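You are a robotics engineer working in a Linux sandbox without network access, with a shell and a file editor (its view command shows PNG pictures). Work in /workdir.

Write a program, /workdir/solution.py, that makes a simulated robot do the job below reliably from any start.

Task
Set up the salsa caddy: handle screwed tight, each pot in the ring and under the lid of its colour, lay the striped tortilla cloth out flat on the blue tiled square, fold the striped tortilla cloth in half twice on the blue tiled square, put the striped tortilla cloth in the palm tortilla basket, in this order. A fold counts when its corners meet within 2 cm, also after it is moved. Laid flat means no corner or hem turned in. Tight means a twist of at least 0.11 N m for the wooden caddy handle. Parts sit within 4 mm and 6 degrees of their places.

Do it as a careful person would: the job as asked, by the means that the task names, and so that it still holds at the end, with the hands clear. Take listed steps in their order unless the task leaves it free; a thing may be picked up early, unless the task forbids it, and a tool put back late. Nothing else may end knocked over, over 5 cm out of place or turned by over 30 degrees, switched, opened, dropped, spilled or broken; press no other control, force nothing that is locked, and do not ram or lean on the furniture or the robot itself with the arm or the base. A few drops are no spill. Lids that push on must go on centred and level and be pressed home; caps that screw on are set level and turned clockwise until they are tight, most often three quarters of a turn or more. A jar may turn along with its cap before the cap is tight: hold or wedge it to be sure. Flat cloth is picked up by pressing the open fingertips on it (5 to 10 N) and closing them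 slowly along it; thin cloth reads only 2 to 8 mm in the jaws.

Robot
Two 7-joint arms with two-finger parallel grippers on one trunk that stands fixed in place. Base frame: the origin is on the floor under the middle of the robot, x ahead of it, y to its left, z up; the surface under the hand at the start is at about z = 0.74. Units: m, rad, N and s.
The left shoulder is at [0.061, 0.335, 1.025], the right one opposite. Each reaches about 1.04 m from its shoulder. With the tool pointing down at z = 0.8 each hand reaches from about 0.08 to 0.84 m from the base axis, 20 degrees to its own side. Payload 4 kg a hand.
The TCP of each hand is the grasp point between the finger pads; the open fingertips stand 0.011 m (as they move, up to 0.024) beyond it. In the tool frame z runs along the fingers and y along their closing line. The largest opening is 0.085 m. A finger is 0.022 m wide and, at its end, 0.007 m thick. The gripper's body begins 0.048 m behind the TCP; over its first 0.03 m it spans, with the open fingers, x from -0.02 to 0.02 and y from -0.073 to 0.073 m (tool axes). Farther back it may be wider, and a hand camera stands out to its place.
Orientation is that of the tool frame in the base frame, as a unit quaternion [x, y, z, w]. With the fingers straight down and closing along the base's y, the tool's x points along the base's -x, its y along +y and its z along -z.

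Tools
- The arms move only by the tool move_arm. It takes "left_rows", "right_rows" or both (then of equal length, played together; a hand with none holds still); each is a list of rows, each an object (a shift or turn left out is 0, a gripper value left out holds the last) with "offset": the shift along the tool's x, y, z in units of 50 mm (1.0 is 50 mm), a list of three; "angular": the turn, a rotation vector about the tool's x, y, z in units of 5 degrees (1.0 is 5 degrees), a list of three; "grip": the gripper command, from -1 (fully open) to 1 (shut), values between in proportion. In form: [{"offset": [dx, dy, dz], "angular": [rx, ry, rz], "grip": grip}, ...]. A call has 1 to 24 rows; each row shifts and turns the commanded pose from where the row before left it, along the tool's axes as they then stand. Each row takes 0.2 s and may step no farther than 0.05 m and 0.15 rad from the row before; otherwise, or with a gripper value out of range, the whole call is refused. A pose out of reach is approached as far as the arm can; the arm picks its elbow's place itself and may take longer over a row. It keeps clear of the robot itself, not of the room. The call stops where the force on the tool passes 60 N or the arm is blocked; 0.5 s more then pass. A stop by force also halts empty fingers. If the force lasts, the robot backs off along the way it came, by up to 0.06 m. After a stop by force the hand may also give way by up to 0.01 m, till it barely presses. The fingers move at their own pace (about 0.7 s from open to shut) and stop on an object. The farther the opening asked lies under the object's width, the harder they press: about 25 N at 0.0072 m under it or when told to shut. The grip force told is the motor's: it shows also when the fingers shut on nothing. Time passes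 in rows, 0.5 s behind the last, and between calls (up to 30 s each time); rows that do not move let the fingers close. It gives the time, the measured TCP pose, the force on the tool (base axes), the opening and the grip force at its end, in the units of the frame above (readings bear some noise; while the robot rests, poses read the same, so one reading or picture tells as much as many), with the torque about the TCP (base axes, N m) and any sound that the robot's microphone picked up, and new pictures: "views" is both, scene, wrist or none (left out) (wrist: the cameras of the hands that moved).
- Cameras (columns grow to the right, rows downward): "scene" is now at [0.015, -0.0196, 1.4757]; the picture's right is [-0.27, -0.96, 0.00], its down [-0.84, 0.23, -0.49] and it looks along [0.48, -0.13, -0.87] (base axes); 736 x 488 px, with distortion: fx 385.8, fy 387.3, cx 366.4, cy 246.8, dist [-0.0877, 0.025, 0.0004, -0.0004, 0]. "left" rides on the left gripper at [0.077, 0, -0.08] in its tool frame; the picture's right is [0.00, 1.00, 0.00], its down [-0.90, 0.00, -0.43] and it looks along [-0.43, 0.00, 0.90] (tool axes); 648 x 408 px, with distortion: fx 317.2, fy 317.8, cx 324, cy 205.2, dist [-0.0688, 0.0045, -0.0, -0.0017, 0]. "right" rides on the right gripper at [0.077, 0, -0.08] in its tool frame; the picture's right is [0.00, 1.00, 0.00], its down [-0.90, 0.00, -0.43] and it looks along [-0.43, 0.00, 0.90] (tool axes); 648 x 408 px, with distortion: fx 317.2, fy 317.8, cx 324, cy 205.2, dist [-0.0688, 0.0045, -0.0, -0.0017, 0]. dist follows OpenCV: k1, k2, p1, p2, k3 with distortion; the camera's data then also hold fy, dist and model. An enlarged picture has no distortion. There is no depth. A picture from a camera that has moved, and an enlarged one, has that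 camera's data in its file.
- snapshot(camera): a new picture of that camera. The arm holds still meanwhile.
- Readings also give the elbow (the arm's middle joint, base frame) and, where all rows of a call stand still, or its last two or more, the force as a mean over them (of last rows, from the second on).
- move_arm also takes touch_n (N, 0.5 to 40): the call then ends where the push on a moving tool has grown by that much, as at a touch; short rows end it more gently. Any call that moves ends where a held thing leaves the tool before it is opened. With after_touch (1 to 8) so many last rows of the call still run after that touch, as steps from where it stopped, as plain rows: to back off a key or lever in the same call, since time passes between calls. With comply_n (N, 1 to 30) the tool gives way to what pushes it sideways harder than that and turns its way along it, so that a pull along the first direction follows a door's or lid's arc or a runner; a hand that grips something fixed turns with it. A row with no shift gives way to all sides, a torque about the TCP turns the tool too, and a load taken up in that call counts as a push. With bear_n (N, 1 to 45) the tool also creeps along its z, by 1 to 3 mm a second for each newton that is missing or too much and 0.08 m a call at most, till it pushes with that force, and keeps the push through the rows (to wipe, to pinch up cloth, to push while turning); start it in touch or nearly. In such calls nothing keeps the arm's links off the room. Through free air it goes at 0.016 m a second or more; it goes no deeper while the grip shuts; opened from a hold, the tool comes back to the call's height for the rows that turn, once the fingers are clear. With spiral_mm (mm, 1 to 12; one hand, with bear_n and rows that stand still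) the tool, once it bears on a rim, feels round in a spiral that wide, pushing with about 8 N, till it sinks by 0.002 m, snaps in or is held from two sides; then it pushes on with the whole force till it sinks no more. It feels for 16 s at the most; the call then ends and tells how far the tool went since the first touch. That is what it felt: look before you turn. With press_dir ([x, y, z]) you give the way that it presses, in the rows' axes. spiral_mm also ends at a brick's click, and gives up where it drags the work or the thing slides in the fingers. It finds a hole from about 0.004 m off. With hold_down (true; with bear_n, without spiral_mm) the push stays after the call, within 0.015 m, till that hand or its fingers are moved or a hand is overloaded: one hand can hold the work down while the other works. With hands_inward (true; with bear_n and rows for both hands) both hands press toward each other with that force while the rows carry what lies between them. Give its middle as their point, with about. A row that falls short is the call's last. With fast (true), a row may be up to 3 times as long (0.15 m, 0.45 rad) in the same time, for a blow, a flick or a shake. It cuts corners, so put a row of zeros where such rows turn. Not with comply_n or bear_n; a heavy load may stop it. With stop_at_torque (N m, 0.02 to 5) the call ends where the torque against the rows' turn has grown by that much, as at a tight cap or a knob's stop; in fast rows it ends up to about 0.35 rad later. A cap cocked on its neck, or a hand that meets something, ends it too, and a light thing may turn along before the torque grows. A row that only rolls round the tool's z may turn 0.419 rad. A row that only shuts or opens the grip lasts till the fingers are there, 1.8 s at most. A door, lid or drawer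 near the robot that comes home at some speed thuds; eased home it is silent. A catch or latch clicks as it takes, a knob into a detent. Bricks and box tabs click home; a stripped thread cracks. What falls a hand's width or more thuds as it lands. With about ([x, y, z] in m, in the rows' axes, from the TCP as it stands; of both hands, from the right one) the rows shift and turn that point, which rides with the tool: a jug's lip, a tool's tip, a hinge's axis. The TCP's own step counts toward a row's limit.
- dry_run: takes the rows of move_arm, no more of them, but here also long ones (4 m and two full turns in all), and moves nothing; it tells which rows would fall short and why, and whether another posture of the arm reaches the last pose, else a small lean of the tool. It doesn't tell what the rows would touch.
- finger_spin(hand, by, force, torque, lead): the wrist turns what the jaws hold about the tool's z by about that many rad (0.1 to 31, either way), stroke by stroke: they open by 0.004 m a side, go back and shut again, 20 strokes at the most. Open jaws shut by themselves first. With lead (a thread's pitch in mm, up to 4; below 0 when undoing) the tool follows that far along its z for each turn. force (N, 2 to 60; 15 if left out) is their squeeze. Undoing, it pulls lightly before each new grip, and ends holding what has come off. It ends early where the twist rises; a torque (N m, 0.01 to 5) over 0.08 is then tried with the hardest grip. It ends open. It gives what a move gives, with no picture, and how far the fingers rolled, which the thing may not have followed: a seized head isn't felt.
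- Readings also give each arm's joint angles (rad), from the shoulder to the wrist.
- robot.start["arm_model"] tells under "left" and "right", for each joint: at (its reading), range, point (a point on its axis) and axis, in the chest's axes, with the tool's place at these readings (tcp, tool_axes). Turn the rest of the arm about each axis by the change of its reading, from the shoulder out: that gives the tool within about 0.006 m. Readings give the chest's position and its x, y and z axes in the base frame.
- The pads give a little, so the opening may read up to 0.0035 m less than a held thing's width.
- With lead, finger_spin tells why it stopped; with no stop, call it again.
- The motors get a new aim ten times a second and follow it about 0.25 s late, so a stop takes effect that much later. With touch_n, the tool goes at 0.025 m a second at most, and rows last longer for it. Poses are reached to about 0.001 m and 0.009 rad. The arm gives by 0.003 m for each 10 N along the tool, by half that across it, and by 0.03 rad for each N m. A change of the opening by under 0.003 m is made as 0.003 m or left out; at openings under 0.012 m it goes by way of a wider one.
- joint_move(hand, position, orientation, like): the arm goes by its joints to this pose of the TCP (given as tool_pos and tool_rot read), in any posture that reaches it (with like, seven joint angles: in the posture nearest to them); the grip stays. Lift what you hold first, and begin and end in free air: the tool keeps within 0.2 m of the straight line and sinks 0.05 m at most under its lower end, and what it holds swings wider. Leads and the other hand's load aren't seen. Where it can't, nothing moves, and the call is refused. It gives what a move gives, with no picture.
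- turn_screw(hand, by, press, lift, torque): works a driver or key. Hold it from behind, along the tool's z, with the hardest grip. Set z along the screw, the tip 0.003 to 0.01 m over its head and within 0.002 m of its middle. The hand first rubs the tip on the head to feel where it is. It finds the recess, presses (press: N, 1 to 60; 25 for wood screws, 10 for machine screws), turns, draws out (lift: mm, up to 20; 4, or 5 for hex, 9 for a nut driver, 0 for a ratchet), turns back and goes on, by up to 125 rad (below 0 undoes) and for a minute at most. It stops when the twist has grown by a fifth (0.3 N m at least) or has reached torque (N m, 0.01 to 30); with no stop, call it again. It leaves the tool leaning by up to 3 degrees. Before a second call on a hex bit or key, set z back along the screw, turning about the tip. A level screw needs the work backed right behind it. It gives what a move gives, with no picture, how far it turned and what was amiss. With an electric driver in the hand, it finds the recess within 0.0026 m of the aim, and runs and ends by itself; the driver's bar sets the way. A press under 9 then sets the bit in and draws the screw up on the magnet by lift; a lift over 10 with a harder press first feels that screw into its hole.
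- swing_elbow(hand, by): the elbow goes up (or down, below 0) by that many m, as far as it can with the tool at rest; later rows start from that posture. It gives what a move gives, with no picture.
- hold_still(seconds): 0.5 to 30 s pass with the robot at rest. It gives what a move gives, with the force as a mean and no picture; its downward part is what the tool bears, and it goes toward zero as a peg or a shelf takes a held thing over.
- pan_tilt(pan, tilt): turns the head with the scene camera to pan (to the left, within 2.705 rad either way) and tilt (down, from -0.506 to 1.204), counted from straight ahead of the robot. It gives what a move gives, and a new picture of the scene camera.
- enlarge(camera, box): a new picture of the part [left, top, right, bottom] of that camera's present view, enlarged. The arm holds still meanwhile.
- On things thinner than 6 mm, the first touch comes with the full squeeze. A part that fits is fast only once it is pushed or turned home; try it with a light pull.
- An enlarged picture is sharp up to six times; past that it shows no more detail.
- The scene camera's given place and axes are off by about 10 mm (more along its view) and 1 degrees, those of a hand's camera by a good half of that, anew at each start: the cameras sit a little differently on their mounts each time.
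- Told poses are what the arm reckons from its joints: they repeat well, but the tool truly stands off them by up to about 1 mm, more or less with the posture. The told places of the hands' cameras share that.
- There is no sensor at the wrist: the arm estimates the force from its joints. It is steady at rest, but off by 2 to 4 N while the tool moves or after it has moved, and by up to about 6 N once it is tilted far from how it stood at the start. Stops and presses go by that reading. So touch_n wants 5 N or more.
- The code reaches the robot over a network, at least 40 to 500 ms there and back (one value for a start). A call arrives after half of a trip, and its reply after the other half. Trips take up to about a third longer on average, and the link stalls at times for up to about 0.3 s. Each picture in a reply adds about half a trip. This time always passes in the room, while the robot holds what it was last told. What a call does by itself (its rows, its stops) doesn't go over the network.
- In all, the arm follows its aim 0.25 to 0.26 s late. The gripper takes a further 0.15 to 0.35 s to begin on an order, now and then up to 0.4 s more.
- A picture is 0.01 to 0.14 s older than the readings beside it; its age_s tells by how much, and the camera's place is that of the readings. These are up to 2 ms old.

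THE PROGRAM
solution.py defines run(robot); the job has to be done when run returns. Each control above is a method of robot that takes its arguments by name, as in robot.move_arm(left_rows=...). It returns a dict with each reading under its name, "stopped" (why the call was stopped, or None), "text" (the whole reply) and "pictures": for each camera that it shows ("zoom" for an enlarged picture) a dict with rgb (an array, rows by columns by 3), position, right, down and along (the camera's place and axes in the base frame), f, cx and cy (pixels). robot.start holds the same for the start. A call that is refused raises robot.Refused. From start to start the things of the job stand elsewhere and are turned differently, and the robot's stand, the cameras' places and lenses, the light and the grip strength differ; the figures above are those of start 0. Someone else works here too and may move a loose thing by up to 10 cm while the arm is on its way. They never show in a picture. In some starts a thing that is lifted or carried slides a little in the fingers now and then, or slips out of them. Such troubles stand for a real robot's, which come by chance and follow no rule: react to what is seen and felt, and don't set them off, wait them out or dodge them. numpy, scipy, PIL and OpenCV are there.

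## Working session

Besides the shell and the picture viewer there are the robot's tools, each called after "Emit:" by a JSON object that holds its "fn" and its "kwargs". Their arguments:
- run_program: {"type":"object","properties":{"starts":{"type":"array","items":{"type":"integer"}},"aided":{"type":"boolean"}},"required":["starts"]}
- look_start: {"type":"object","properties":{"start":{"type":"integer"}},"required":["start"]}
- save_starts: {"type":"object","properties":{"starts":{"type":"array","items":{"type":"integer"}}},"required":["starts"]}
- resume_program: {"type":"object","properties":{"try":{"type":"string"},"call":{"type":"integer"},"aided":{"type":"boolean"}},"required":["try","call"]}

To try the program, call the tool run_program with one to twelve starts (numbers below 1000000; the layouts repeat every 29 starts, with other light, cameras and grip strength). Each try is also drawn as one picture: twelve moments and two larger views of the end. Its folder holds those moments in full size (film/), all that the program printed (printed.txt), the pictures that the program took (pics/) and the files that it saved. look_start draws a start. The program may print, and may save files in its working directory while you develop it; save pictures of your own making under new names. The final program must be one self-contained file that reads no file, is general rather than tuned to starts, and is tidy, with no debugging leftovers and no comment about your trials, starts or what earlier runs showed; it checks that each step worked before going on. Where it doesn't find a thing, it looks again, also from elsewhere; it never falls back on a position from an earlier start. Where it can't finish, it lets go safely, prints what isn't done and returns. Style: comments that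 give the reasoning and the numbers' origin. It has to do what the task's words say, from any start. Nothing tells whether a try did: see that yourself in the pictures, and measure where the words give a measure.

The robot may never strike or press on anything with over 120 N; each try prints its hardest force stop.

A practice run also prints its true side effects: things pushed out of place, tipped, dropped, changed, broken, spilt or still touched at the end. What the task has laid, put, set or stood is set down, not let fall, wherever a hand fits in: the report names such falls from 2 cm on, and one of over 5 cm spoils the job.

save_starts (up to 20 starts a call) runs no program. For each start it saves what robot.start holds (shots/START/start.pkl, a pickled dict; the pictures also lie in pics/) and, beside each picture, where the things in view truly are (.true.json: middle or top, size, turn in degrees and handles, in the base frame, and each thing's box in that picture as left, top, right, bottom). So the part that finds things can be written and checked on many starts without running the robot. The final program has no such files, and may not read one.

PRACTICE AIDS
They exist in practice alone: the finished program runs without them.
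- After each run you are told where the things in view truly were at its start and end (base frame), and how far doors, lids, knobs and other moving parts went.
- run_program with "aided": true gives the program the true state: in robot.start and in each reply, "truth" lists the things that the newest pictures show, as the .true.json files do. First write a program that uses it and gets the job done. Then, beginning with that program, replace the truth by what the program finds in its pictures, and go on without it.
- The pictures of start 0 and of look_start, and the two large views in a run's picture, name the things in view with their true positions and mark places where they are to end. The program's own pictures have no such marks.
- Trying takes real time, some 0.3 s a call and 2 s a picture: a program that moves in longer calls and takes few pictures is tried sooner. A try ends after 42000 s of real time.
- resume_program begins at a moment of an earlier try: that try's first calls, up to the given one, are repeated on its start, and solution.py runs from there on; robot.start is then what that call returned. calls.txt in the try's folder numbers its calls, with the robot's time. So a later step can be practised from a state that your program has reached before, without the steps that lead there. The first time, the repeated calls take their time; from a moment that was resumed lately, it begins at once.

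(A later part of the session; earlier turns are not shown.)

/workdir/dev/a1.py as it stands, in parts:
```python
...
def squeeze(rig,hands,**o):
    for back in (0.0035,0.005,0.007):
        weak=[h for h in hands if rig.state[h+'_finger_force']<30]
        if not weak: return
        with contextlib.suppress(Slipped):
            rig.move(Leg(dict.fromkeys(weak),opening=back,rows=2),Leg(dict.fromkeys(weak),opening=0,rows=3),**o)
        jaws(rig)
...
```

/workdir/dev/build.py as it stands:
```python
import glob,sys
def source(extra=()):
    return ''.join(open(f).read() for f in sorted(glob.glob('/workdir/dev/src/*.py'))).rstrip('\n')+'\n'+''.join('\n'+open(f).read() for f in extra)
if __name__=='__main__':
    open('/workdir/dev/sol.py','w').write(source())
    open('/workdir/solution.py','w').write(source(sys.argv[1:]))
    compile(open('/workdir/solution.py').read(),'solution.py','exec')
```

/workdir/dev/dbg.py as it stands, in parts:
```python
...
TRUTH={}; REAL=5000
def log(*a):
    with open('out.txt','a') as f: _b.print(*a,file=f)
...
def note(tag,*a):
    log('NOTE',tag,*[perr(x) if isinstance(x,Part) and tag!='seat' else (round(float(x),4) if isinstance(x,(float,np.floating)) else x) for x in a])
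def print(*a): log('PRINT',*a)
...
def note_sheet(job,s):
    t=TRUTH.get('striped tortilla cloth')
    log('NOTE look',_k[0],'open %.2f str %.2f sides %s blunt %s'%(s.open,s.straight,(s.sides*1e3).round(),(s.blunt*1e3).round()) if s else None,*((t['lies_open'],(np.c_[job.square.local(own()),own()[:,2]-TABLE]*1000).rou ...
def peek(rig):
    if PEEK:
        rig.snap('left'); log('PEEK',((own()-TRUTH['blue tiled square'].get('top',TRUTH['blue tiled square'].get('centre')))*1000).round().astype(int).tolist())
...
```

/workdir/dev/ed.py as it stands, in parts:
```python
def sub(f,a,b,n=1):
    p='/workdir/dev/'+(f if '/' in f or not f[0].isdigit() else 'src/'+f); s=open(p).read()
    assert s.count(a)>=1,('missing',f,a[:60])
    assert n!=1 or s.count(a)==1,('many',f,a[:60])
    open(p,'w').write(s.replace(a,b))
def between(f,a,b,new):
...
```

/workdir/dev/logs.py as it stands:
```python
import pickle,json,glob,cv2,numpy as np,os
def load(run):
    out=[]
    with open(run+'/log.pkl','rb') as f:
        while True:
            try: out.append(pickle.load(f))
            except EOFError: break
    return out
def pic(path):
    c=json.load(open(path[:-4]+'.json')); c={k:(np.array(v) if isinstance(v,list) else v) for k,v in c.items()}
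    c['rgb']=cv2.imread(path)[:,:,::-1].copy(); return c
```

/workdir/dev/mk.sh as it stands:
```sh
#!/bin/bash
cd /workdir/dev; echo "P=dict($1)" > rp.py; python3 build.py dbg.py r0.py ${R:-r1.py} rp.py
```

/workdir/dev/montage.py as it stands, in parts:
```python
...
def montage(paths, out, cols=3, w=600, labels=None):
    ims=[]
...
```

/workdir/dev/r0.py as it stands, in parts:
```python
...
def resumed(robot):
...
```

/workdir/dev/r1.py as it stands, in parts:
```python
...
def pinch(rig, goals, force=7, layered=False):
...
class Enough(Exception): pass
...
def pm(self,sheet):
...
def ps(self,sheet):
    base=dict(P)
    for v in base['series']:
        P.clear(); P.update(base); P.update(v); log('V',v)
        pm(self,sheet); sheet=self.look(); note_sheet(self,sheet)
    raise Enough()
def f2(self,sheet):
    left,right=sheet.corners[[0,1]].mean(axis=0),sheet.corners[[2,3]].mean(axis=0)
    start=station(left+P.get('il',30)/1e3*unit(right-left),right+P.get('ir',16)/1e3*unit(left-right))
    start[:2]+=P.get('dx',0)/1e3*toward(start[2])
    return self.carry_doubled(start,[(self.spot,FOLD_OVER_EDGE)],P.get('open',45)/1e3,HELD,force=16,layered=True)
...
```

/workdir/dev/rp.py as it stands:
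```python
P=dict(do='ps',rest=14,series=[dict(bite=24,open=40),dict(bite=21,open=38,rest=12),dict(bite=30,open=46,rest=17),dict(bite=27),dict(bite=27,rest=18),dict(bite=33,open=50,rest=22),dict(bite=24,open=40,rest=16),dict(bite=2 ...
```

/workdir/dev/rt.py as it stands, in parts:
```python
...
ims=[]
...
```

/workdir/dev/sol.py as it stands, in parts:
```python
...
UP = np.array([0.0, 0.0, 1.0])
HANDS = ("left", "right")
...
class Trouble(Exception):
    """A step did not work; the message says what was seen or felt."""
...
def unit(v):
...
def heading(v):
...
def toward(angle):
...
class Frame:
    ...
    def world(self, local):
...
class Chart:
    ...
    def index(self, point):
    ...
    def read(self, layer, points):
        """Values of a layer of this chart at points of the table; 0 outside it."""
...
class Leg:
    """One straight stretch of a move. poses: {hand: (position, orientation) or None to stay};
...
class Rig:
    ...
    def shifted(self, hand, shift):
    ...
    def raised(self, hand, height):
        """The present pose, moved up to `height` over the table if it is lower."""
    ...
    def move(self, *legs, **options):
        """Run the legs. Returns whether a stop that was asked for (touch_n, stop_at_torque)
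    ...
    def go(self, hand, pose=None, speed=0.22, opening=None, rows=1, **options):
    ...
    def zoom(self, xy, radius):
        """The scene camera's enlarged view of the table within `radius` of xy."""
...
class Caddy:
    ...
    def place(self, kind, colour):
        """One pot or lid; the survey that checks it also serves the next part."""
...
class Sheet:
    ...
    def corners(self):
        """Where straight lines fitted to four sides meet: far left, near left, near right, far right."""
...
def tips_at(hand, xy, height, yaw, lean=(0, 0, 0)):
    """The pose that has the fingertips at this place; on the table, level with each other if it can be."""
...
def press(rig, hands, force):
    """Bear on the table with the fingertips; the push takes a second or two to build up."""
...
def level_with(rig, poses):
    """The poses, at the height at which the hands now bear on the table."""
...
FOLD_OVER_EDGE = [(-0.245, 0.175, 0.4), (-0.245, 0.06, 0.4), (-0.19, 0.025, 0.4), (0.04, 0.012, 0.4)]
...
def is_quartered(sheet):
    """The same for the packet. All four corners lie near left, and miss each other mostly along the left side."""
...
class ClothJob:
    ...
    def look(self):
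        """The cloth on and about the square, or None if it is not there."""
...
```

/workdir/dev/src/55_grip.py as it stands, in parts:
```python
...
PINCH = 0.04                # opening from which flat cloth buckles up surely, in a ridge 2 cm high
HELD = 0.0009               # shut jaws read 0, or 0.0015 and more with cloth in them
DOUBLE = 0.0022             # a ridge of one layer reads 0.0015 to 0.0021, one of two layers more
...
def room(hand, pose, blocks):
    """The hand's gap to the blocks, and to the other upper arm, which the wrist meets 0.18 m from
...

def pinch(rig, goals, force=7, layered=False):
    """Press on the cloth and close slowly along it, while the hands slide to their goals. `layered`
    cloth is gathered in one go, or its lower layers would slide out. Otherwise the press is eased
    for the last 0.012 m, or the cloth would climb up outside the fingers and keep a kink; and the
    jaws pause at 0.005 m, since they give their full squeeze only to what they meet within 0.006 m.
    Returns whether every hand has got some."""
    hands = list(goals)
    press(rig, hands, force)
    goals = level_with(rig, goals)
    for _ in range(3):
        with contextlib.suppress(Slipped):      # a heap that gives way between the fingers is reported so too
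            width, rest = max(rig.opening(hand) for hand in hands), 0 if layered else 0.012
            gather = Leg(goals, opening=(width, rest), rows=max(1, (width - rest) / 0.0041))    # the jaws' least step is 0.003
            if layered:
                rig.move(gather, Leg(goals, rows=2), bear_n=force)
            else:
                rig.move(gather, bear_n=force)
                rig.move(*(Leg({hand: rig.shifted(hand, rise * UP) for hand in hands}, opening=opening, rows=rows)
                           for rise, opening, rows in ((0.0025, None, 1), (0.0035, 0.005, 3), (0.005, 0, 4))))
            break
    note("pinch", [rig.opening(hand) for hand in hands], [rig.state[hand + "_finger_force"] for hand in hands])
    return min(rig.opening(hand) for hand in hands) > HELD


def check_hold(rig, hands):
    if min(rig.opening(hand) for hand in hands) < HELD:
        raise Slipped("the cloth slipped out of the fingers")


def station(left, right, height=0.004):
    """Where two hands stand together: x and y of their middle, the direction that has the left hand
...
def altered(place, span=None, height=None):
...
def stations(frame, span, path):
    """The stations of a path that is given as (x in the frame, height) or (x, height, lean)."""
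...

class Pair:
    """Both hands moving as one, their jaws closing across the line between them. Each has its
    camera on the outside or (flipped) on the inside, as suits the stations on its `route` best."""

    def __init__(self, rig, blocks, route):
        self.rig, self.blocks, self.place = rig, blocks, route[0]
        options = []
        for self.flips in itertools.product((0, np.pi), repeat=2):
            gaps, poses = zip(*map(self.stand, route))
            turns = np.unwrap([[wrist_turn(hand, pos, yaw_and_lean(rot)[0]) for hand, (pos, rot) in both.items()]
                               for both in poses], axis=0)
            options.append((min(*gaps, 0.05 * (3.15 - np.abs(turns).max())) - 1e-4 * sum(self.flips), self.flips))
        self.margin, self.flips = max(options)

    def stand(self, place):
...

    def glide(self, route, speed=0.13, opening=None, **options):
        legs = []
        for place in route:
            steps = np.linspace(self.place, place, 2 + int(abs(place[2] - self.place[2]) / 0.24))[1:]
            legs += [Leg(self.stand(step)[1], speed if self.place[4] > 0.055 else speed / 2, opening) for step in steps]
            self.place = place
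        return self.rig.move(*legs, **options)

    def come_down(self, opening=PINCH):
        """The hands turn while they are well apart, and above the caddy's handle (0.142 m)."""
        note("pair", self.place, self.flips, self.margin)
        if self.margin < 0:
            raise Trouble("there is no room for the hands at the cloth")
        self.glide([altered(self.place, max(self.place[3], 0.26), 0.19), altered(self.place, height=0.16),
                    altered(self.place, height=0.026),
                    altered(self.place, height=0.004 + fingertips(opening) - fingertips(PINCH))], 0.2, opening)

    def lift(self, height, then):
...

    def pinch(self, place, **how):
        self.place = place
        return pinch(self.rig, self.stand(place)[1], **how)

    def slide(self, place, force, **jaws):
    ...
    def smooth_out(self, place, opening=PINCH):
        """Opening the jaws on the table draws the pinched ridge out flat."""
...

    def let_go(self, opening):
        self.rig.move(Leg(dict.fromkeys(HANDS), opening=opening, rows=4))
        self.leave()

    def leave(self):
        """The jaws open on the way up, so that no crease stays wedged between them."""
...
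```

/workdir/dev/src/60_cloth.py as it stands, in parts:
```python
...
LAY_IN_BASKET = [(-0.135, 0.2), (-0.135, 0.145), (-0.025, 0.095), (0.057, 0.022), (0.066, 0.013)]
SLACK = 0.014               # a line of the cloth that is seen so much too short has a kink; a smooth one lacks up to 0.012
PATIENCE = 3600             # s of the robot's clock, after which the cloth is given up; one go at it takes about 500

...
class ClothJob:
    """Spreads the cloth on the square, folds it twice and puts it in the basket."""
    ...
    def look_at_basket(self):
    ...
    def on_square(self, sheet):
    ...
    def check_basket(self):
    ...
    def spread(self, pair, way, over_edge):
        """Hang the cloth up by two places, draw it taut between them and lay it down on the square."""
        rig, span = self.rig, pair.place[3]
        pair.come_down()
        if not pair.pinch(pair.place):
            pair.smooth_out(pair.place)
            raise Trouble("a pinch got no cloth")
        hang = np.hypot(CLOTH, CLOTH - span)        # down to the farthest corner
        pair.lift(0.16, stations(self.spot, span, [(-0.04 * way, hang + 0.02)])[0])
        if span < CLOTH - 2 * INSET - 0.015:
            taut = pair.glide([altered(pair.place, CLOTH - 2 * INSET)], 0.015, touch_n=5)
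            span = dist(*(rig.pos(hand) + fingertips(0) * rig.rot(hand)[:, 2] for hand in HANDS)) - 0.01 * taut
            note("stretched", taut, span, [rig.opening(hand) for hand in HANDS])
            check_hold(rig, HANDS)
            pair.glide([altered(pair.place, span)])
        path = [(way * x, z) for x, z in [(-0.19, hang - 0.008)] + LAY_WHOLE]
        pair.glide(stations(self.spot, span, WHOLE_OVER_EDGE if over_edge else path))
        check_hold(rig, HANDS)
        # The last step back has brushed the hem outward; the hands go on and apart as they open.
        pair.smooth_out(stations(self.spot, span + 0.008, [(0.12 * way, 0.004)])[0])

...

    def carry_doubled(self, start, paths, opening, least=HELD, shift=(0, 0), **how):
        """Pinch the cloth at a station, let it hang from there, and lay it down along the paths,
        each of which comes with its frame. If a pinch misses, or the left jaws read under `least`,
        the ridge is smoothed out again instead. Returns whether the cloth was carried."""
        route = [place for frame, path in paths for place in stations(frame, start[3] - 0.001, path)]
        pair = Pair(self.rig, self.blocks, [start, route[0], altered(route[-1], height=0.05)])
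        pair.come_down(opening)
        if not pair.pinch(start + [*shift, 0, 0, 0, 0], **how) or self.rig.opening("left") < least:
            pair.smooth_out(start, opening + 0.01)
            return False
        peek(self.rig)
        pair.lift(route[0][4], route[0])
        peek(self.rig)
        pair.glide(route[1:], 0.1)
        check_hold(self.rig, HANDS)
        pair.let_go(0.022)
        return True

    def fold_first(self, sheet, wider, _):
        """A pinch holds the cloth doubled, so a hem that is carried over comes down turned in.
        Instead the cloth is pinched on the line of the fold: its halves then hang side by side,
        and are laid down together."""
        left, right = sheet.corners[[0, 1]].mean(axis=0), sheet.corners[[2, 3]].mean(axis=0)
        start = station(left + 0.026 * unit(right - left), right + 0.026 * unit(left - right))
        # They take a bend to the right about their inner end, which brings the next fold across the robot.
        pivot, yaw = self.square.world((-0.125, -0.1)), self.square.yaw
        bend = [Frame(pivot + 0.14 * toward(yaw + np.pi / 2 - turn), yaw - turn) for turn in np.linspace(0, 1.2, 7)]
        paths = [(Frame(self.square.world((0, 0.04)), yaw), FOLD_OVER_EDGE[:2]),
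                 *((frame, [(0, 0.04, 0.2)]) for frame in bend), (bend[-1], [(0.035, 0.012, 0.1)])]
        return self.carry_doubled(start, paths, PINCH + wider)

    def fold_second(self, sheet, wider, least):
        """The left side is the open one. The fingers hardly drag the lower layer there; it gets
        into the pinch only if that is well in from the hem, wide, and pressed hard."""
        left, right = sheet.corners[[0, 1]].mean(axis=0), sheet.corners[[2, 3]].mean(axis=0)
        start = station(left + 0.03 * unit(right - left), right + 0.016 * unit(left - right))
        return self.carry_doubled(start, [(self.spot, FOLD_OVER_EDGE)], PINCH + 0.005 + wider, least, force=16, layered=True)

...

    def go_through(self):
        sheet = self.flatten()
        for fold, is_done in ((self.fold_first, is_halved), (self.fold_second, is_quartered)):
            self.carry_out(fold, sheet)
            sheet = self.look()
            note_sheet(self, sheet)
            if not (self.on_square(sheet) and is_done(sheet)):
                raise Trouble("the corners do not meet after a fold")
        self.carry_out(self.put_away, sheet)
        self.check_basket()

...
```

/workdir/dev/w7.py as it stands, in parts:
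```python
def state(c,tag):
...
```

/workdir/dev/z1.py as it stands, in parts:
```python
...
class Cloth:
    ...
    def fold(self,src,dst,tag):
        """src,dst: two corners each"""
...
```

```bash
cd /workdir/dev; python3 rt.py '116*'
```

```text
after (0,0,1) (-7,2,2) (-8,-6,3) (-3,-1,9) sides [152 148 147 144 ]
 bite:24,open:40 [0.0041] [5.0] mv [[-2, 2], [-1, 1], [-2, 2], [-2, 2]] after (0,0,1) (-6,1,2) (-8,-6,3) (-3,-1,9) sides [151 148 148 144 ]
 bite:21,open:38,rest:12 [0.0027] [44.6] mv [[3, 1], [3, 1], [3, 1], [3, 0]] after (0,0,1) (-6,2,2) (-7,-6,2) (-3,-1,9) sides [151 148 148 144 ]
 bite:30,open:46,rest:17 [0.0027] [44.9] mv [[-5, 2], [-5, 1], [-6, 2], [-6, 2]] after (0,0,1) (-6,1,2) (-8,-6,2) (-3,-2,9) sides [151 148 149 144 ]
 bite:27 [0.0027] [44.8] mv [[-3, 0], [-4, 1], [-3, 0], [-4, 1]] after (0,0,1) (-7,2,2) (-8,-6,2) (-4,-1,9) sides [153 148 146 145 ]
 bite:27,rest:18 [0.0027] [44.8] mv [[-3, 3], [-2, 2], [-3, 3], [-3, 2]] after (0,0,1) (-6,1,2) (-8,-6,2) (-3,-2,8) sides [151 148 147 145 ]
 bite:33,open:50,rest:22 [0.0048] [5.3] mv [[-7, 2], [-8, 2], [-7, 2], [2, 5]] after (0,0,1) (-7,1,2) (-8,-6,4) (11,4,9) sides [148 149 147 143 ]
 bite:24,open:40,rest:16 [0.0027] [44.7] mv [[-3, 2], [-3, 3], [-4, 3], [4, 4]] after (0,0,1) (-6,2,2) (-8,-5,4) (20,7,10) sides [151 148 148 143 ]
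 bite:24,open:40,rest:0 [0.0027] [44.7] mv [[4, -1], [3, -2], [3, -2], [2, -2]] after (0,0,1) (-6,1,2) (-8,-6,4) (17,6,8) sides [151 148 148 144 ]
```

View /workdir/view/a.png

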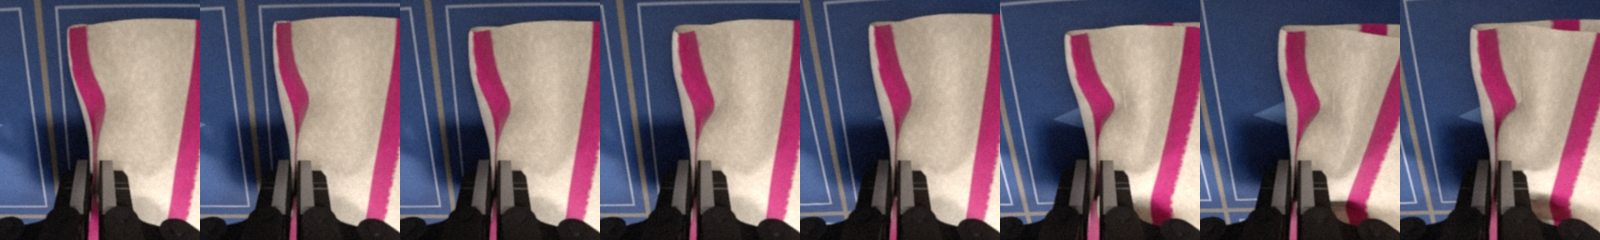

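```bash
cd /workdir/dev; python3 - <<'E'
s=open('r1.py').read()
s=s.replace("def f2(self,sheet):","""def fm(self,sheet):
    rig,hand=self.rig,'left'
    left,right=sheet.corners[[0,1]].mean(axis=0),sheet.corners[[2,3]].mean(axis=0); across=unit(left-right); out=toward(heading(across)-np.pi/2)
    opening=P.get('open',42)/1e3; sft=P.get('s',0)/1e3
    xy=(left+right)/2+sft*across+P.get('dx',0)/1e3*out; yaw=heading(out)+np.pi/2
    rig.move(Leg({hand:tips_at(hand,xy,0.17,yaw)},opening=opening),Leg({hand:tips_at(hand,xy,0.03,yaw)},0.2),Leg({hand:tips_at(hand,xy,0.004,yaw)},0.1))
    pinch(rig,{hand:tips_at(hand,xy,0,yaw)},8); peek(rig)
    if P.get('series'):
        g=level_with(rig,{hand:tips_at(hand,xy,0,yaw)}); press(rig,[hand],8); g=level_with(rig,g)
        with contextlib.suppress(Slipped): rig.move(Leg(g,0.03,opening=(0.004,opening+0.004),rows=8),bear_n=8)
        with contextlib.suppress(Slipped): rig.go(hand,rig.raised(hand,0.2))
        return
    way=self.spot; yaw2=way.yaw+np.pi/2
    poses=[tips_at(hand,way.world((s,sft)),z,yaw2,l*np.append(way.axes[1],0)) for s,z,l in P.get('path',FOLD_OVER_EDGE)]
    rig.move(Leg({hand:tips_at(hand,xy,0.175,yaw)},0.1),Leg({hand:poses[0]},0.13),Leg({hand:None},rows=3)); note('lifted',[rig.opening(hand)]); rig.zoom(way.world((-0.15,0)),0.2); peek(rig)
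    rig.move(*(Leg({hand:p},v) for p,v in zip(poses[1:],(0.1,0.1,0.05))))
    rig.go(hand,opening=0.022,rows=4); rig.go(hand,rig.raised(hand,0.2))
    sheet=self.look(); note_sheet(self,sheet)
    if not P.get('then') or not is_quartered(sheet): raise Enough()
    t=P['then']; P.clear(); P.update(t,do='pm'); pm(self,sheet)
def f2(self,sheet):""")
s=s.replace("        pm(self,sheet); sheet=self.look()","        globals()[P.get('of','pm')](self,sheet); sheet=self.look()")
open('r1.py','w').write(s)
E
./mk.sh "do='fm',rest=0,then=dict(rest=14)"
```

```text
(no output)
```

Emit:
{"fn": "resume_program", "kwargs": {"try": "103_start130", "call": 137, "aided": true}}

```text
start 130: the program ran to its end; ended at 346 s after 20 calls; force stops 0; side effects: none; picture: runs/117_start130/film.png
truly, at the start (base frame, m): stone caddy base middle [0.559, -0.22, 0.756], turned -84.0 degrees; red salsa pot middle [0.363, -0.186, 0.769], turned 141.0 degrees; red pot lid middle [0.283, -0.288, 0.763], turned -88.0 degrees; green salsa pot middle [0.275, -0.47, 0.769], turned 65.0 degrees; green pot lid middle [0.285, -0.366, 0.763], turned -88.0 degrees; white cream pot middle [0.365, -0.363, 0.769], turned -88.0 degrees; white pot lid middle [0.28, -0.21, 0.763], turned -88.0 degrees; wooden caddy handle middle [0.357, -0.442, 0.81], turned -88.0 degrees; striped tortilla cloth middle [0.605, 0.383, 0.756], its own corners [[0.729, 0.35, 0.766], [0.675, 0.429, 0.743], [0.564, 0.349, 0.747], [0.629, 0.351, 0.747]], 24% lying open; blue tiled square top [0.415, 0.03, 0.74], turned 90.0 degrees; tortilla basket top [0.34, 0.361, 0.745], turned -88.0 degrees; palm tortilla basket middle [0.34, 0.361, 0.76], turned -88.0 degrees; caddy leaflet middle [0.821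, -0.075, 0.873], turned -90.0 degrees; purple prep board middle [0.324, -0.322, 0.744], turned -88.0 degrees
truly, at the end (base frame, m): stone caddy base middle [0.559, -0.22, 0.756], turned -84.0 degrees; red salsa pot middle [0.363, -0.186, 0.769], turned 141.0 degrees; red pot lid middle [0.283, -0.288, 0.763], turned -88.0 degrees; green salsa pot middle [0.275, -0.47, 0.769], turned 65.0 degrees; green pot lid middle [0.285, -0.366, 0.763], turned -88.0 degrees; white cream pot middle [0.365, -0.363, 0.769], turned -88.0 degrees; white pot lid middle [0.28, -0.21, 0.763], turned -88.0 degrees; wooden caddy handle middle [0.357, -0.442, 0.81], turned -88.0 degrees; striped tortilla cloth middle [0.371, 0.031, 0.753], its own corners [[0.414, 0.072, 0.741], [0.271, -0.096, 0.748], [0.353, 0.105, 0.741], [0.318, 0.094, 0.746]], 32% lying open; blue tiled square top [0.415, 0.03, 0.74], turned 90.0 degrees; tortilla basket top [0.34, 0.361, 0.745], turned -88.0 degrees; palm tortilla basket middle [0.34, 0.361, 0.76], turned -88.0 degrees; purple prep board middle [0.324, -0.322, 0.744], turned -88.0 degrees
```

```bash
cd /workdir/dev; python3 rs.py '117*'; cat > sh4.py <<'E'
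import glob,cv2,numpy as np,sys
from common import montage
ims=[]
for g in sys.argv[1:]:
    ps=sorted(glob.glob('/workdir/runs/%s*/pics/*.png'%g)); k=[i for i,p in enumerate(ps) if 'left' in p][0]
    ims+=[cv2.resize(cv2.imread(p),(400,270)) for p in ps[k:k+4]+([ps[k+4],ps[-3],ps[-2],ps[-1]] if len(ps)>k+6 else [])]
montage(ims,'../view/a.png',4,400,['']*len(ims))
E
python3 sh4.py 117
```

```text
117 do:fm,rest:0,then:rest:14 [2.] [16.7] 
    pinch (-3,-3,0) (-10,-10,0) (7,2,2) (17,13,0) [2.0] hang (0,0,1) (-109,45,31) (-93,-90,-42) (-126,46,34) end (0,0,1) (-96,22,6) (-143,-168,8) (-61,33,1) gap 220 str 0 39 sides [172 168 277 144 ] blunt [48 1 32 22 ]
```

View /workdir/view/a.png

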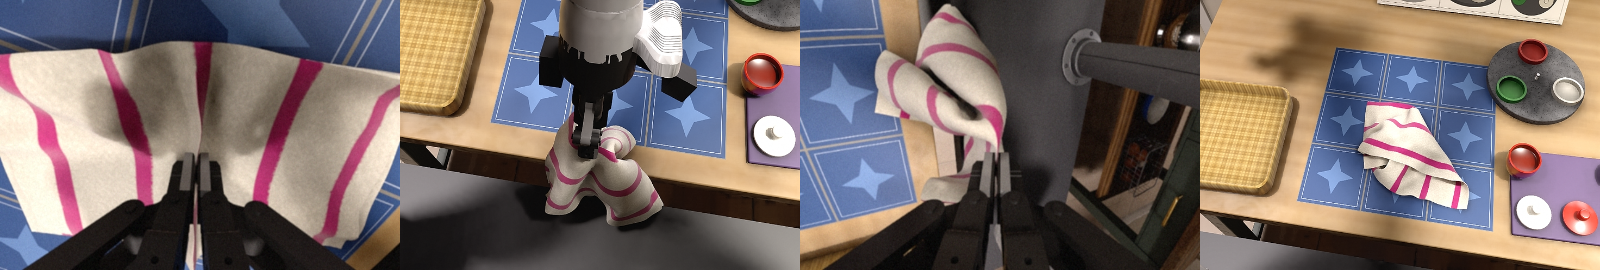

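```bash
cd /workdir/dev; cp -r src src_113; cat > e113.py <<'E'
from ed import sub,between
G='src/55_grip.py'; C='src/60_cloth.py'
s=open(G).read()
a=s.index('def pinch(rig'); b=s.index('def check_hold')
s=s[:a]+'''def pinch(rig, poses, rest=0.012, pinned=np.zeros(3)):
    """Press on the cloth and close slowly along it. The press is eased for the `rest` of the way,
    or the cloth would climb up outside the fingers and keep a kink; and the jaws pause at 0.005 m,
    since they give their full squeeze only to what they meet within 0.006 m. `pinned` points to a
    finger that is to stay in place. Returns whether every hand has got some."""
    hands = list(poses)
    press(rig, hands, 7.5)
    for _ in range(3):
        with contextlib.suppress(Slipped):      # a heap that gives way between the fingers is reported so too
            width = max(rig.opening(hand) for hand in hands)
            goals = {hand: (pos + pinned * (width - rest) / 2, rot) for hand, (pos, rot) in level_with(rig, poses).items()}
            gather = Leg(goals, opening=(width, rest), rows=max(1, (width - rest) / 0.0041))    # the jaws' least step is 0.003
            if rest:
                rig.move(gather, bear_n=7.5)
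                rig.move(*(Leg({hand: rig.shifted(hand, rise * UP + pinned * (rest - max(gap, 0.003)) / 2) for hand in hands},
                               opening=gap, rows=rows) for rise, gap, rows in ((0.0025, rest, 1), (0.0035, 0.005, 3), (0.005, 0, 4))))
            else:
                rig.move(gather, Leg(goals, rows=2), bear_n=7.5)
            break
    note("pinch", [rig.opening(hand) for hand in hands], [rig.squeeze(hand) for hand in hands])
    return min(rig.opening(hand) for hand in hands) > HELD


'''+s[b:]
open(G,'w').write(s)
E
python3 e113.py; cat ed.py; grep -n "finger_force" src/*.py; cat src/50_sheet.py
```

```text
def sub(f,a,b,n=1):
    p='/workdir/dev/'+(f if '/' in f or not f[0].isdigit() else 'src/'+f); s=open(p).read()
    assert s.count(a)>=1,('missing',f,a[:60])
    assert n!=1 or s.count(a)==1,('many',f,a[:60])
    open(p,'w').write(s.replace(a,b))
def between(f,a,b,new):
    p='/workdir/dev/'+(f if '/' in f or not f[0].isdigit() else 'src/'+f); s=open(p).read()
    i=s.index(a); j=s.index(b,i+1) if b else len(s)
    open(p,'w').write(s[:i]+new+s[j:])
# ---------------------------------------------------------------- seeing the cloth

CLOTH = 0.295               # side of the cloth, measured as it lies flat
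STRIPE_PITCH = CLOTH / 5
BASKET = 0.21               # outer side of the basket, whose corners are rounded by 0.03
BASKET_HEIGHT = 0.04
INSET = 0.032               # from a corner along the hem to a pinch: 2 cm of cloth stay beside the fingers


def fabric(rgb):
    """Masks of what has the cloth's colours, and of its magenta stripes alone. Ratios of the
    colours are used, since shadows leave them much as they are."""
    red, green, blue = np.log(np.moveaxis(cv2.GaussianBlur(rgb, (0, 0), 0.8), -1, 0) + 0.02)
    warmth, pink = red - blue, (red + blue) / 2 - green     # warmth: tiles under -0.2, cloth 0.15, wood 0.58
    striped = (pink > 0.08) & (warmth > 0.12) & (blue > green - 0.05) & (blue - green > 0.6 * pink - 0.15)
    return striped | ((warmth > -0.06) & (warmth < 0.35) & (np.abs(pink) < 0.1)), striped & (pink > 0.35)


def fabric_on_weave(rgb):
    """The same on a chart of the basket, which tints the cloth. The weave has far less blue than the
    cloth in any light; Otsu's threshold parts the two."""
    stripes = fabric(rgb)[1]
    red, _, blue = np.moveaxis(cv2.GaussianBlur(rgb, (0, 0), 0.8), -1, 0)
    share = np.uint8(255 * blue / (red + blue + 0.01))
    least, _ = cv2.threshold(share[~grown(stripes, 2)], 0, 1, cv2.THRESH_OTSU)
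    return grown(stripes, 1) | (share > least), stripes


def ramp(value, bad, good):
    """A mark that goes from 0 at `bad` to 1 at `good`."""
    return np.clip((value - bad) / (good - bad), 0, 1)


class Block:
    """Something that stands on the table: a box with rounded corners, or a cylinder.
    Of a hollow one only the wall is in the way."""

    def __init__(self, frame, width, radius, height, hollow=False):
        self.frame, self.radius, self.height, self.hollow = frame, radius, height, hollow
        self.straight = width / 2 - radius

    def outside(self, points):
        """How far points lie outside its outline; below 0 within."""
        past = np.abs(self.frame.local(points)) - self.straight
        return np.linalg.norm(np.maximum(past, 0), axis=-1) + np.minimum(past.max(axis=-1), 0) - self.radius

    def clearance(self, balls):
        """The least gap to any of the balls (x, y, z, radius)."""
        beside = np.abs(self.outside(balls)) if self.hollow else np.maximum(self.outside(balls), 0)
        return np.min(np.hypot(beside, np.maximum(balls[:, 2] - TABLE - self.height, 0)) - balls[:, 3])

    def silhouette(self, view, chart, height):
        """1 where it covers a chart that is drawn at that height."""
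        rim = self.frame.world(np.sign(OUTWARD) * self.straight + OUTWARD * self.radius)
        rays = np.concatenate([above(rim, 0.005), above(rim, self.height)]) - view.pos
        points = view.pos + rays * (TABLE + height - view.pos[2]) / rays[:, 2:]
        hull = cv2.convexHull(np.int32(chart.index(points)[:, ::-1] * 16))
        return cv2.fillConvexPoly(np.zeros(chart.xy.shape[:2], np.float32), hull, 1, shift=4)


def basket_at(frame):
    return Block(frame, BASKET, 0.03, BASKET_HEIGHT, hollow=True)


def find_basket(view, near):
    """The basket within 0.13 m of `near`: its opening, as a step up in yellow, is matched at every turn."""
    chart, small = (Chart(Frame(near), (-half, half), (-half, half), 0.002) for half in (0.289, 0.159))
    red, green, blue = np.log(np.moveaxis(cv2.GaussianBlur(view.draw(chart, BASKET_HEIGHT)[0], (0, 0), 1), -1, 0) + 0.01)
    yellow = np.clip(2 * green - red - blue, 0.12, 0.45)        # wood 0.1 to 0.25, the weave 0.3 and more
    found = []
    for yaw in np.radians(np.arange(-44, 46, 2)):
        basket = basket_at(Frame(near, yaw))
        # The outer walls count for neither side, since they take on the colour of what they face.
        within, around = (area * (1 - cv2.GaussianBlur(area, (0, 0), 4)) for area in
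                          (np.float32(basket.outside(small.xy) < -0.004), 1 - basket.silhouette(view, small, BASKET_HEIGHT)))
        _, best, _, place = cv2.minMaxLoc(cv2.matchTemplate(yellow, within / within.sum() - around / around.sum(), cv2.TM_CCORR))
        found.append((best, Frame(chart.point(place[::-1]) - small.origin, yaw)))
    contrast, frame = max(found, key=lambda entry: entry[0])
    note("basket", contrast, frame.centre, frame.yaw)
    return basket_at(frame) if contrast > 0.08 else None


def find_board(view, square):
    """The purple prep board right of the square, in a list that is empty if it is not seen."""
    chart = Chart(square, (-0.22, 0.1), (-0.5, -0.1), 0.002)
    rgb, seen = view.draw(chart, BOARD)
    red, green, blue = np.moveaxis(cv2.GaussianBlur(rgb, (0, 0), 1), -1, 0)
    purple = main_blob(opened(seen & (np.minimum(red, blue) > 1.07 * green), 6))
    return [Block(*bounding_box(chart.xy[purple]), 0, BOARD)] if purple.any() else []


def find_stripes(view, chart, height):
    """Points of the largest cluster of the cloth's stripes. Nothing else in the room is magenta,
    whereas the floor beyond the table's edge has much the cloth's hue."""
    rgb, seen = view.draw(chart, height)
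    stripes = opened(fabric(rgb)[1] & seen, 1)
    points = chart.xy[stripes & main_blob(grown(stripes, round(0.04 / chart.cell)), stripes)]
    return points if len(points) * chart.cell ** 2 > 3e-4 else None


class Tip:
    """A corner of the cloth's outline, with the directions of the two edges that leave it."""

    def __init__(self, sheet, index):
        self.index, self.point = index, sheet.along(index)
        self.edges = unit([sheet.along(index + 45 * way) - sheet.along(index + 6 * way) for way in (1, -1)])
        self.inward = unit(self.edges.sum(axis=0))
        self.angle = np.arccos(np.clip(self.edges[0] @ self.edges[1], -1, 1))
        # A true corner of the cloth is square, and has one stripe, which runs along one of its edges.
        # That stripe is 11 mm wide, and begins 18 mm from one hem and 30 mm from the opposite one.
        steps = np.arange(0.006, 0.056, 0.002)
        patch = self.point + steps[:, None, None] * self.edges[0] + steps[:, None] * self.edges[1]
        stripes = sheet.chart.read(sheet.stripes, patch)
        band = (steps > 0.013) & (steps < 0.047)
        match = max(ndimage.maximum_filter1d(side[band], 5, axis=0).mean(axis=1).max() - 4 * side[~band].mean()
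                    for side in (stripes, stripes.T))
        self.true = ramp(match, 0.4, 0.9) * ramp(abs(self.angle - np.pi / 2), 0.65, 0.25)


class Sheet:
    """The cloth as one view shows it on a chart. What the `hidden` blocks cover is left out,
    since the caddy's stone and its white pot have the cloth's hue."""

    def __init__(self, view, chart, hidden=(), height=0.003, masks=fabric):
        self.chart = chart
        rgb, seen = view.draw(chart, height)
        for block in hidden:
            seen &= block.silhouette(view, chart, height) == 0
        mask, stripes = masks(rgb)
        mask = main_blob(opened(closed(mask & seen, 1), round(0.004 / chart.cell)), stripes)
        self.mask = ndimage.binary_fill_holes(mask)
        self.stripes = stripes & self.mask
        if self.stripes.sum() * chart.cell ** 2 < 2e-4:
            raise Trouble("the cloth was not seen")
        self.open = self.mask.sum() * (chart.cell / CLOTH) ** 2     # the share of it that lies open
        self.centre = chart.xy[self.mask].mean(axis=0)
        self.depth = ndimage.distance_transform_edt(self.mask) * chart.cell
        edge = ndimage.gaussian_filter1d(chart.point(outline(self.mask)), 1.5, axis=0, mode="wrap")
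        length = np.concatenate([[0], np.cumsum(np.linalg.norm(np.diff(edge, axis=0), axis=1))])
        self.edge = np.stack([np.interp(np.arange(0, length[-1], 0.001), length, values) for values in edge.T], axis=1)

    def along(self, millimetres):
        """Points of the outline, which runs anticlockwise."""
        return self.edge[millimetres % len(self.edge)]

    def tips(self):
        ahead, behind = (np.roll(self.edge, shift, axis=0) - self.edge for shift in (-25, 25))
        angle = np.angle((behind @ [1, 1j]) / (ahead @ [1, 1j])) % (2 * np.pi)
        sharpest = (angle == ndimage.minimum_filter1d(angle, 45, mode="wrap")) & (angle < 2.65)
        return [Tip(self, index) for index in np.flatnonzero(sharpest)]

    def hem(self):
        """How much each point of the outline looks like a hem: stripes run along a hem or square
        to it, while a chance fold cuts them at any angle. Angles times four make the two alike."""
        down, across = np.gradient(cv2.GaussianBlur(np.float32(self.stripes), (0, 0), 1.5))
        slope = (down + 1j * across) * np.exp(1j * self.chart.frame.yaw) * (self.depth > 0.006)
        grain, weight = (ndimage.gaussian_filter(layer, 0.015 / self.chart.cell)
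                         for layer in (slope ** 4, np.abs(slope) ** 4))
        grain /= weight + 1e-7
        tangent = unit(np.roll(self.edge, -12, axis=0) - np.roll(self.edge, 12, axis=0)) @ [1, 1j]
        rows, cols = np.round(self.chart.index(self.edge)).astype(int).T
        return np.real(grain[rows, cols] / tangent ** 4)

    def corners(self):
        """Where straight lines fitted to four sides meet: far left, near left, near right, far right."""
        frame, size = bounding_box(self.edge, self.chart.frame.yaw)
        local = frame.local(self.edge)
        side = np.argmin(np.hstack([size / 2 - local, size / 2 + local]), axis=1)
        lines = []
        for number in range(4):
            dx, dy, x, y = cv2.fitLine(np.float32(self.edge[side == number] * 1000), cv2.DIST_L1, 0, 0.01, 0.001)[:, 0]
            lines.append(np.cross([x / 1000, y / 1000, 1], [dx, dy, 0]))
        meets = np.cross(lines, np.roll(lines, -1, axis=0))
        return meets[:, :2] / (meets[:, 2:] + 1e-9)

    @property
    def sides(self):
        """Lengths of the left, near, right and far side."""
        return np.linalg.norm(self.corners - np.roll(self.corners, -1, axis=0), axis=1)

    def ends(self):
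        """The points of the outline that lie nearest to the corners."""
        return self.edge[np.linalg.norm(self.corners[:, None] - self.edge, axis=-1).argmin(axis=1)]

    @property
    def blunt(self):
        """How far the outline stays short of each corner: 0.004 at a whole one, more at one turned in."""
        return np.linalg.norm(self.corners - self.ends, axis=1)

    @property
    def straight(self):
        """How well the stripes keep to straight lines at their true spacing: 0.94 if they do, less
        by 0.08 if they stray by 4 mm."""
        across = toward(np.radians(np.arange(0, 180, 0.5)))
        return np.abs(np.exp(2j * np.pi / STRIPE_PITCH * self.chart.xy[self.stripes] @ across).mean(axis=0)).max()

    def pinch_place(self, tip, along):
        """The place nearest to a tip at which jaws that close across `along` stand well within the
        outline. A hem that gets into the jaws is squeezed into a lasting curl."""
        near, inset = tip.point, INSET + 0.006 * (1 - tip.true)
        cells = self.chart.xy[self.mask & (np.linalg.norm(self.chart.xy - near, axis=-1) < 0.075)]
        margins = Frame((0, 0), heading(along)).world([(x, y) for x in (-0.011, 0.011) for y in (-0.03, 0.03)]
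                                                      + [(-inset, 0), (inset, 0)])
        outside = (1 - self.chart.read(self.mask, cells[:, None] + margins)).sum(axis=1)
        return cells[np.argmin(np.linalg.norm(cells - near, axis=1) + 0.02 * outside)]

    def handholds(self):
        """Pairs of places to hang the cloth up by, each with a mark and the direction in which the
        rest of the cloth lies. Best is a whole hem with its two corners. Hung by part of a hem, the
        cloth comes down with the next hem in the open, and two corners are neighbours two times in three."""
        for first, second in itertools.permutations(self.tips, 2):
            length = (second.index - first.index) % len(self.edge)
            chord = dist(first.point, second.point)
            if not 0.115 < chord < 1.1 * CLOTH:
                continue
            hem = ramp(np.roll(self.hem, -first.index)[12:length - 12].mean(), 0.0, 0.75)
            hem *= ramp(chord * 1000 / length, 0.8, 0.94)
            mark = max(hem, 0.3) * min(chord / CLOTH, 1) + 0.25 * (first.true + second.true)
            along = second.point - first.point
            if hem > 0.3 or first.index < second.index:
                places = [self.pinch_place(tip, along) for tip in (first, second)]
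                yield mark, places, toward(heading(along) + np.pi / 2) if hem > 0.3 else unit(self.centre - np.mean(places, axis=0))
```

```bash
cd /workdir/dev; cat > e113.py <<'E'
from ed import sub,between
G='55_grip.py'; C='60_cloth.py'
between(G,'def pinch(rig','def check_hold','''def pinch(rig, poses, rest=0.012, pinned=np.zeros(3)):
    """Press on the cloth and close slowly along it. The press is eased for the `rest` of the way,
    or the cloth would climb up outside the fingers and keep a kink; and the jaws pause at 0.005 m,
    since they give their full squeeze only to what they meet within 0.006 m. `pinned` points to a
    finger that is to stay in place. Returns whether every hand has got some."""
    hands = list(poses)
    press(rig, hands, PRESS)
    poses = level_with(rig, poses)
    for _ in range(3):
        with contextlib.suppress(Slipped):      # a heap that gives way between the fingers is reported so too
            width = max(rig.opening(hand) for hand in hands)
            goals = {hand: (pos + pinned * (width - rest) / 2, rot) for hand, (pos, rot) in poses.items()}
            gather = Leg(goals, opening=(width, rest), rows=max(1, (width - rest) / 0.0041))    # the jaws' least step is 0.003
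            if rest:
                rig.move(gather, bear_n=PRESS)
                creep = pinned * (rest - 0.003) / 2
                rig.move(*(Leg({hand: rig.shifted(hand, shift) for hand in hands}, opening=opening, rows=rows)
                           for shift, opening, rows in
                           ((0.0025 * UP, None, 1), (0.0035 * UP + creep, 0.005, 3), (0.005 * UP + creep, 0, 4))))
            else:
                rig.move(gather, Leg(goals, rows=2), bear_n=PRESS)
            break
    note("pinch", [rig.opening(hand) for hand in hands], [rig.state[hand + "_finger_force"] for hand in hands])
    return min(rig.opening(hand) for hand in hands) > HELD


''')
sub(G,"HELD = 0.0009 ","PRESS = 7.5                 # N on the cloth in a pinch; the task says 5 to 10\nHELD = 0.0009 ")
s=open('src/'+G).read()
i=s.index('class Pair:'); j=s.index('    def glide(')
pair=s[i:j].replace('class Pair:','class Pair(Carrier):').replace('''best."""

    def __init__''','''best."""

    hands = HANDS

    def __init__''')
base='''class Carrier:
    """The `hands` that take the cloth from station to station; `stand` gives their poses at one."""

'''+s[j:].replace('HANDS','self.hands')
base=base.replace('''    def pinch(self, place, **how):
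        self.place = place
        return pinch(self.rig, self.stand(place)[1], **how)
''','''    def pinch(self, **how):
        return pinch(self.rig, self.stand(self.place)[1], **how)
''').replace('note("pair", self.place, self.flips, self.margin)','note("pair", self.place, getattr(self, "flips", ()), self.margin)')
base=base.replace('''    def let_go(self, opening):
        self.rig.move(Leg(dict.fromkeys(self.hands), opening=opening, rows=4))
        self.leave()
''','''    def carry(self, route):
        """Let the pinched cloth hang, lay it down along the route and let go of it."""
        peek(self.rig)
        self.lift(route[0][4], route[0])
        peek(self.rig)
        self.glide(route[1:], 0.1)
        check_hold(self.rig, self.hands)
        self.rig.move(Leg(dict.fromkeys(self.hands), opening=0.022, rows=4))
        self.leave()
''')
single='''class LeftHand(Carrier):
    """The left hand alone, upright in the middle of each station."""

    hands = ("left",)

    def __init__(self, rig, blocks, place):
        self.rig, self.blocks, self.place = rig, blocks, place
        self.margin = self.stand(place)[0]

    def stand(self, place):
        pose = tips_at("left", place[:2], place[4], place[2] + np.pi / 2)
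        return room("left", pose, self.blocks), {"left": pose}


'''
open('src/'+G,'w').write(s[:i]+base+single+pair.rstrip()+'\n\n\n')
sub(C,"pair.pinch(pair.place)","pair.pinch()")
between(C,'    def carry_doubled(','    def fold_first(','''    def double_over(self, start, paths, opening, least=HELD, **how):
        """Pinch the cloth at a station, let it hang from there, and lay it down along the paths,
        each of which comes with its frame. If a pinch misses, or the left jaws read under `least`,
        the ridge is smoothed out again instead. Returns whether the cloth was carried."""
        route = [place for frame, path in paths for place in stations(frame, start[3] - 0.001, path)]
        pair = Pair(self.rig, self.blocks, [start, route[0], altered(route[-1], height=0.05)])
        pair.come_down(opening)
        if not pair.pinch(**how) or self.rig.opening("left") < least:
            pair.smooth_out(start, opening + 0.01)
            return False
        pair.carry(route)
        return True

''')
sub(C,'def fold_first(self, sheet, wider, _):','def fold_first(self, sheet, attempt):')
sub(C,'self.carry_doubled(start, paths, PINCH + wider)','self.double_over(start, paths, PINCH + 0.004 * attempt)')
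between(C,'    def fold_second(','    def go_through(','''    def fold_second(self, sheet, attempt):
        """The left side is the open one. The fingers hardly drag the lower layer there; it gets into
        the pinch only if that is well in from the hem, and is pressed on till the jaws are shut."""
        left, right = sheet.corners[[0, 1]].mean(axis=0), sheet.corners[[2, 3]].mean(axis=0)
        start = station(left + 0.028 * unit(right - left), right + 0.016 * unit(left - right))
        return self.double_over(start, [(self.spot, FOLD_OVER_EDGE)], PINCH + 0.004 * attempt,
                                DOUBLE if attempt < LAST_ATTEMPT else HELD, rest=0)

    def put_away(self, sheet, attempt):
        """Take the packet by the middle of its last fold. One finger pins the layers, so that they
        don't slide on each other, and the other turns the fold up against it. A fold that buckles
        instead of standing up reads 0.004 m or more; it falls flat again when it is let go."""
        self.look_at_basket()
        start, opening, bite = station(*sheet.corners[[0, 3]]), 0.044, (0.026, 0.028, 0.024, 0.027)[attempt]
        ahead = toward(start[2])
        start[:2] += (opening / 2 - bite) * ahead
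        hand = LeftHand(self.rig, self.blocks, start)
        hand.come_down(opening)
        held = hand.pinch(rest=0.013, pinned=np.append(-ahead, 0))
        if held and (DOUBLE < self.rig.opening("left") < 0.0035 or attempt == LAST_ATTEMPT):
            hand.carry(stations(self.basket.frame, 0, LAY_IN_BASKET))
            return True
        with contextlib.suppress(Slipped):
            hand.glide([altered(start, height=0.012)], 0.04, (0.006, 0.03))
        hand.leave()
        return False

    def carry_out(self, step, sheet):
        """A pinch that misses leaves the cloth as it was, and is tried again a little differently.
        In the end a doubtful one is taken too, and the next look decides."""
        for attempt in range(LAST_ATTEMPT + 1):
            carried = step(sheet, attempt)
            note("act", step.__name__ + ("" if carried else "x"))
            if carried:
                return
            sheet = self.look()
            note_sheet(self, sheet)
            if not self.on_square(sheet):
                break
        raise Trouble("the pinches did not get the cloth")

''')
sub(C,"PATIENCE = 3600 ","LAST_ATTEMPT = 3            # a fold's pinch is tried four times\nPATIENCE = 3600 ")
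E
python3 e113.py; cat > r2.py <<'E'
PEEK=True
class Enough(Exception): pass
def fold_second(self,sheet,attempt):
    left,right=sheet.corners[[0,1]].mean(axis=0),sheet.corners[[2,3]].mean(axis=0)
    start=station(left+P.get('il',28)/1e3*unit(right-left),right+P.get('ir',16)/1e3*unit(left-right))
    start[:2]+=P.get('dx',0)/1e3*toward(start[2])
    return self.double_over(start,[(self.spot,FOLD_OVER_EDGE)],P.get('open',40)/1e3+0.004*attempt,DOUBLE if attempt<LAST_ATTEMPT else HELD,rest=P.get('rest',0)/1e3)
ClothJob.fold_second=fold_second
def run(robot):
    rig,sq=resumed(robot); log('P',P)
    try:
        c=ClothJob(rig,sq,np.array(TRUTH['stone caddy base']['centre'][:2]))
        sheet=c.look(); c.look_at_basket(); note_sheet(c,sheet)
        c.carry_out(c.fold_second,sheet); sheet=c.look(); note_sheet(c,sheet)
        if is_quartered(sheet) and P.get('on',1):
            c.carry_out(c.put_away,sheet); c.check_basket(); log('NOTE DONE')
    except Enough: pass
    except Exception: log(_tb.format_exc())
E
cat > ru.py <<'E'
import sys,glob,re,numpy as np
gap=lambda c:np.linalg.norm(c[:,None,:2]-c[:,:2],axis=2).max()
for g in sys.argv[1:]:
  for run in sorted(glob.glob('/workdir/runs/'+g)):
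    print(run[14:17],end=' '); pk=0
    for l in open(run+'/out.txt').read().split('\n'):
        f=lambda c:' '.join('(%d,%d,%d)'%tuple(p) for p in c)
        if l.startswith('P '): print(re.sub(r"[{}' ]",'',l[2:]),end=' ')
        if l.startswith('NOTE pinch'): print('\n   ',re.sub(r'0\.00(\d)(\d?)',r'\1.\2',l[11:]).replace(',',''),end=' '); pk=0
        if re.match(r'\S*(Trouble|Error|Slipped|Short)|NOTE DONE',l): print(l[:90],end=' ')
        if l.startswith('PEEK'):
            c=np.array(eval(l[5:])); pk+=1
            if pk==1: print('mv',f(c-prev),end=' ')
        if l.startswith('NOTE look'):
            c=np.array(eval(re.search(r'([\d.]+) (\[\[.*\]\])',l).group(2))); prev=c
            print('=>',f(c-np.r_[c[0,:2],0]),'gap %d'%gap(c),re.sub(r'[. ]+',' ',re.search(r'str.*?blunt \[.*?\]',l).group(0)),end=' ')
    print()
E
R=r2.py ./mk.sh "il=28"
```

```text
(no output)
```

Emit:
{"fn": "resume_program", "kwargs": {"try": "103_start130", "call": 137, "aided": true}}

```text
start 130: the program ran to its end; ended at 398 s after 43 calls; force stops 0; side effects: none; picture: runs/118_start130/film.png
truly, at the start (base frame, m): stone caddy base middle [0.559, -0.22, 0.756], turned -84.0 degrees; red salsa pot middle [0.363, -0.186, 0.769], turned 141.0 degrees; red pot lid middle [0.283, -0.288, 0.763], turned -88.0 degrees; green salsa pot middle [0.275, -0.47, 0.769], turned 65.0 degrees; green pot lid middle [0.285, -0.366, 0.763], turned -88.0 degrees; white cream pot middle [0.365, -0.363, 0.769], turned -88.0 degrees; white pot lid middle [0.28, -0.21, 0.763], turned -88.0 degrees; wooden caddy handle middle [0.357, -0.442, 0.81], turned -88.0 degrees; striped tortilla cloth middle [0.605, 0.383, 0.756], its own corners [[0.729, 0.35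, 0.766], [0.675, 0.429, 0.743], [0.564, 0.349, 0.747], [0.629, 0.351, 0.747]], 24% lying open; blue tiled square top [0.415, 0.03, 0.74], turned 90.0 degrees; tortilla basket top [0.34, 0.361, 0.745], turned -88.0 degrees; palm tortilla basket middle [0.34, 0.361, 0.76], turned -88.0 degrees; caddy leaflet middle [0.821, -0.075, 0.873], turned -90.0 degrees; purple prep board middle [0.324, -0.322, 0.744], turned -88.0 degrees
truly, at the end (base frame, m): stone caddy base middle [0.559, -0.22, 0.756], turned -84.0 degrees; red salsa pot middle [0.363, -0.186, 0.769], turned 141.0 degrees; red pot lid middle [0.283, -0.288, 0.763], turned -88.0 degrees; green salsa pot middle [0.275, -0.47, 0.769], turned 65.0 degrees; green pot lid middle [0.285, -0.366, 0.763], turned -88.0 degrees; white cream pot middle [0.365, -0.363, 0.769], turned -88.0 degrees; white pot lid middle [0.28, -0.21, 0.763], turned -88.0 degrees; wooden caddy handle middle [0.357, -0.442, 0.81], turned -88.0 degrees; striped tortilla cloth middle [0.343, 0.359, 0.749], its own corners [[0.269, 0.425, 0.746], [0.271, 0.423, 0.749], [0.27, 0.426, 0.756], [0.271, 0.423, 0.746]], 25% lying open; blue tiled square top [0.415, 0.03, 0.74], turned 90.0 degrees; tortilla basket top [0.34, 0.361, 0.745], turned -88.0 degrees; palm tortilla basket middle [0.34, 0.361, 0.76], turned -88.0 degrees; purple prep board middle [0.324, -0.322, 0.744], turned -88.0 degrees
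```

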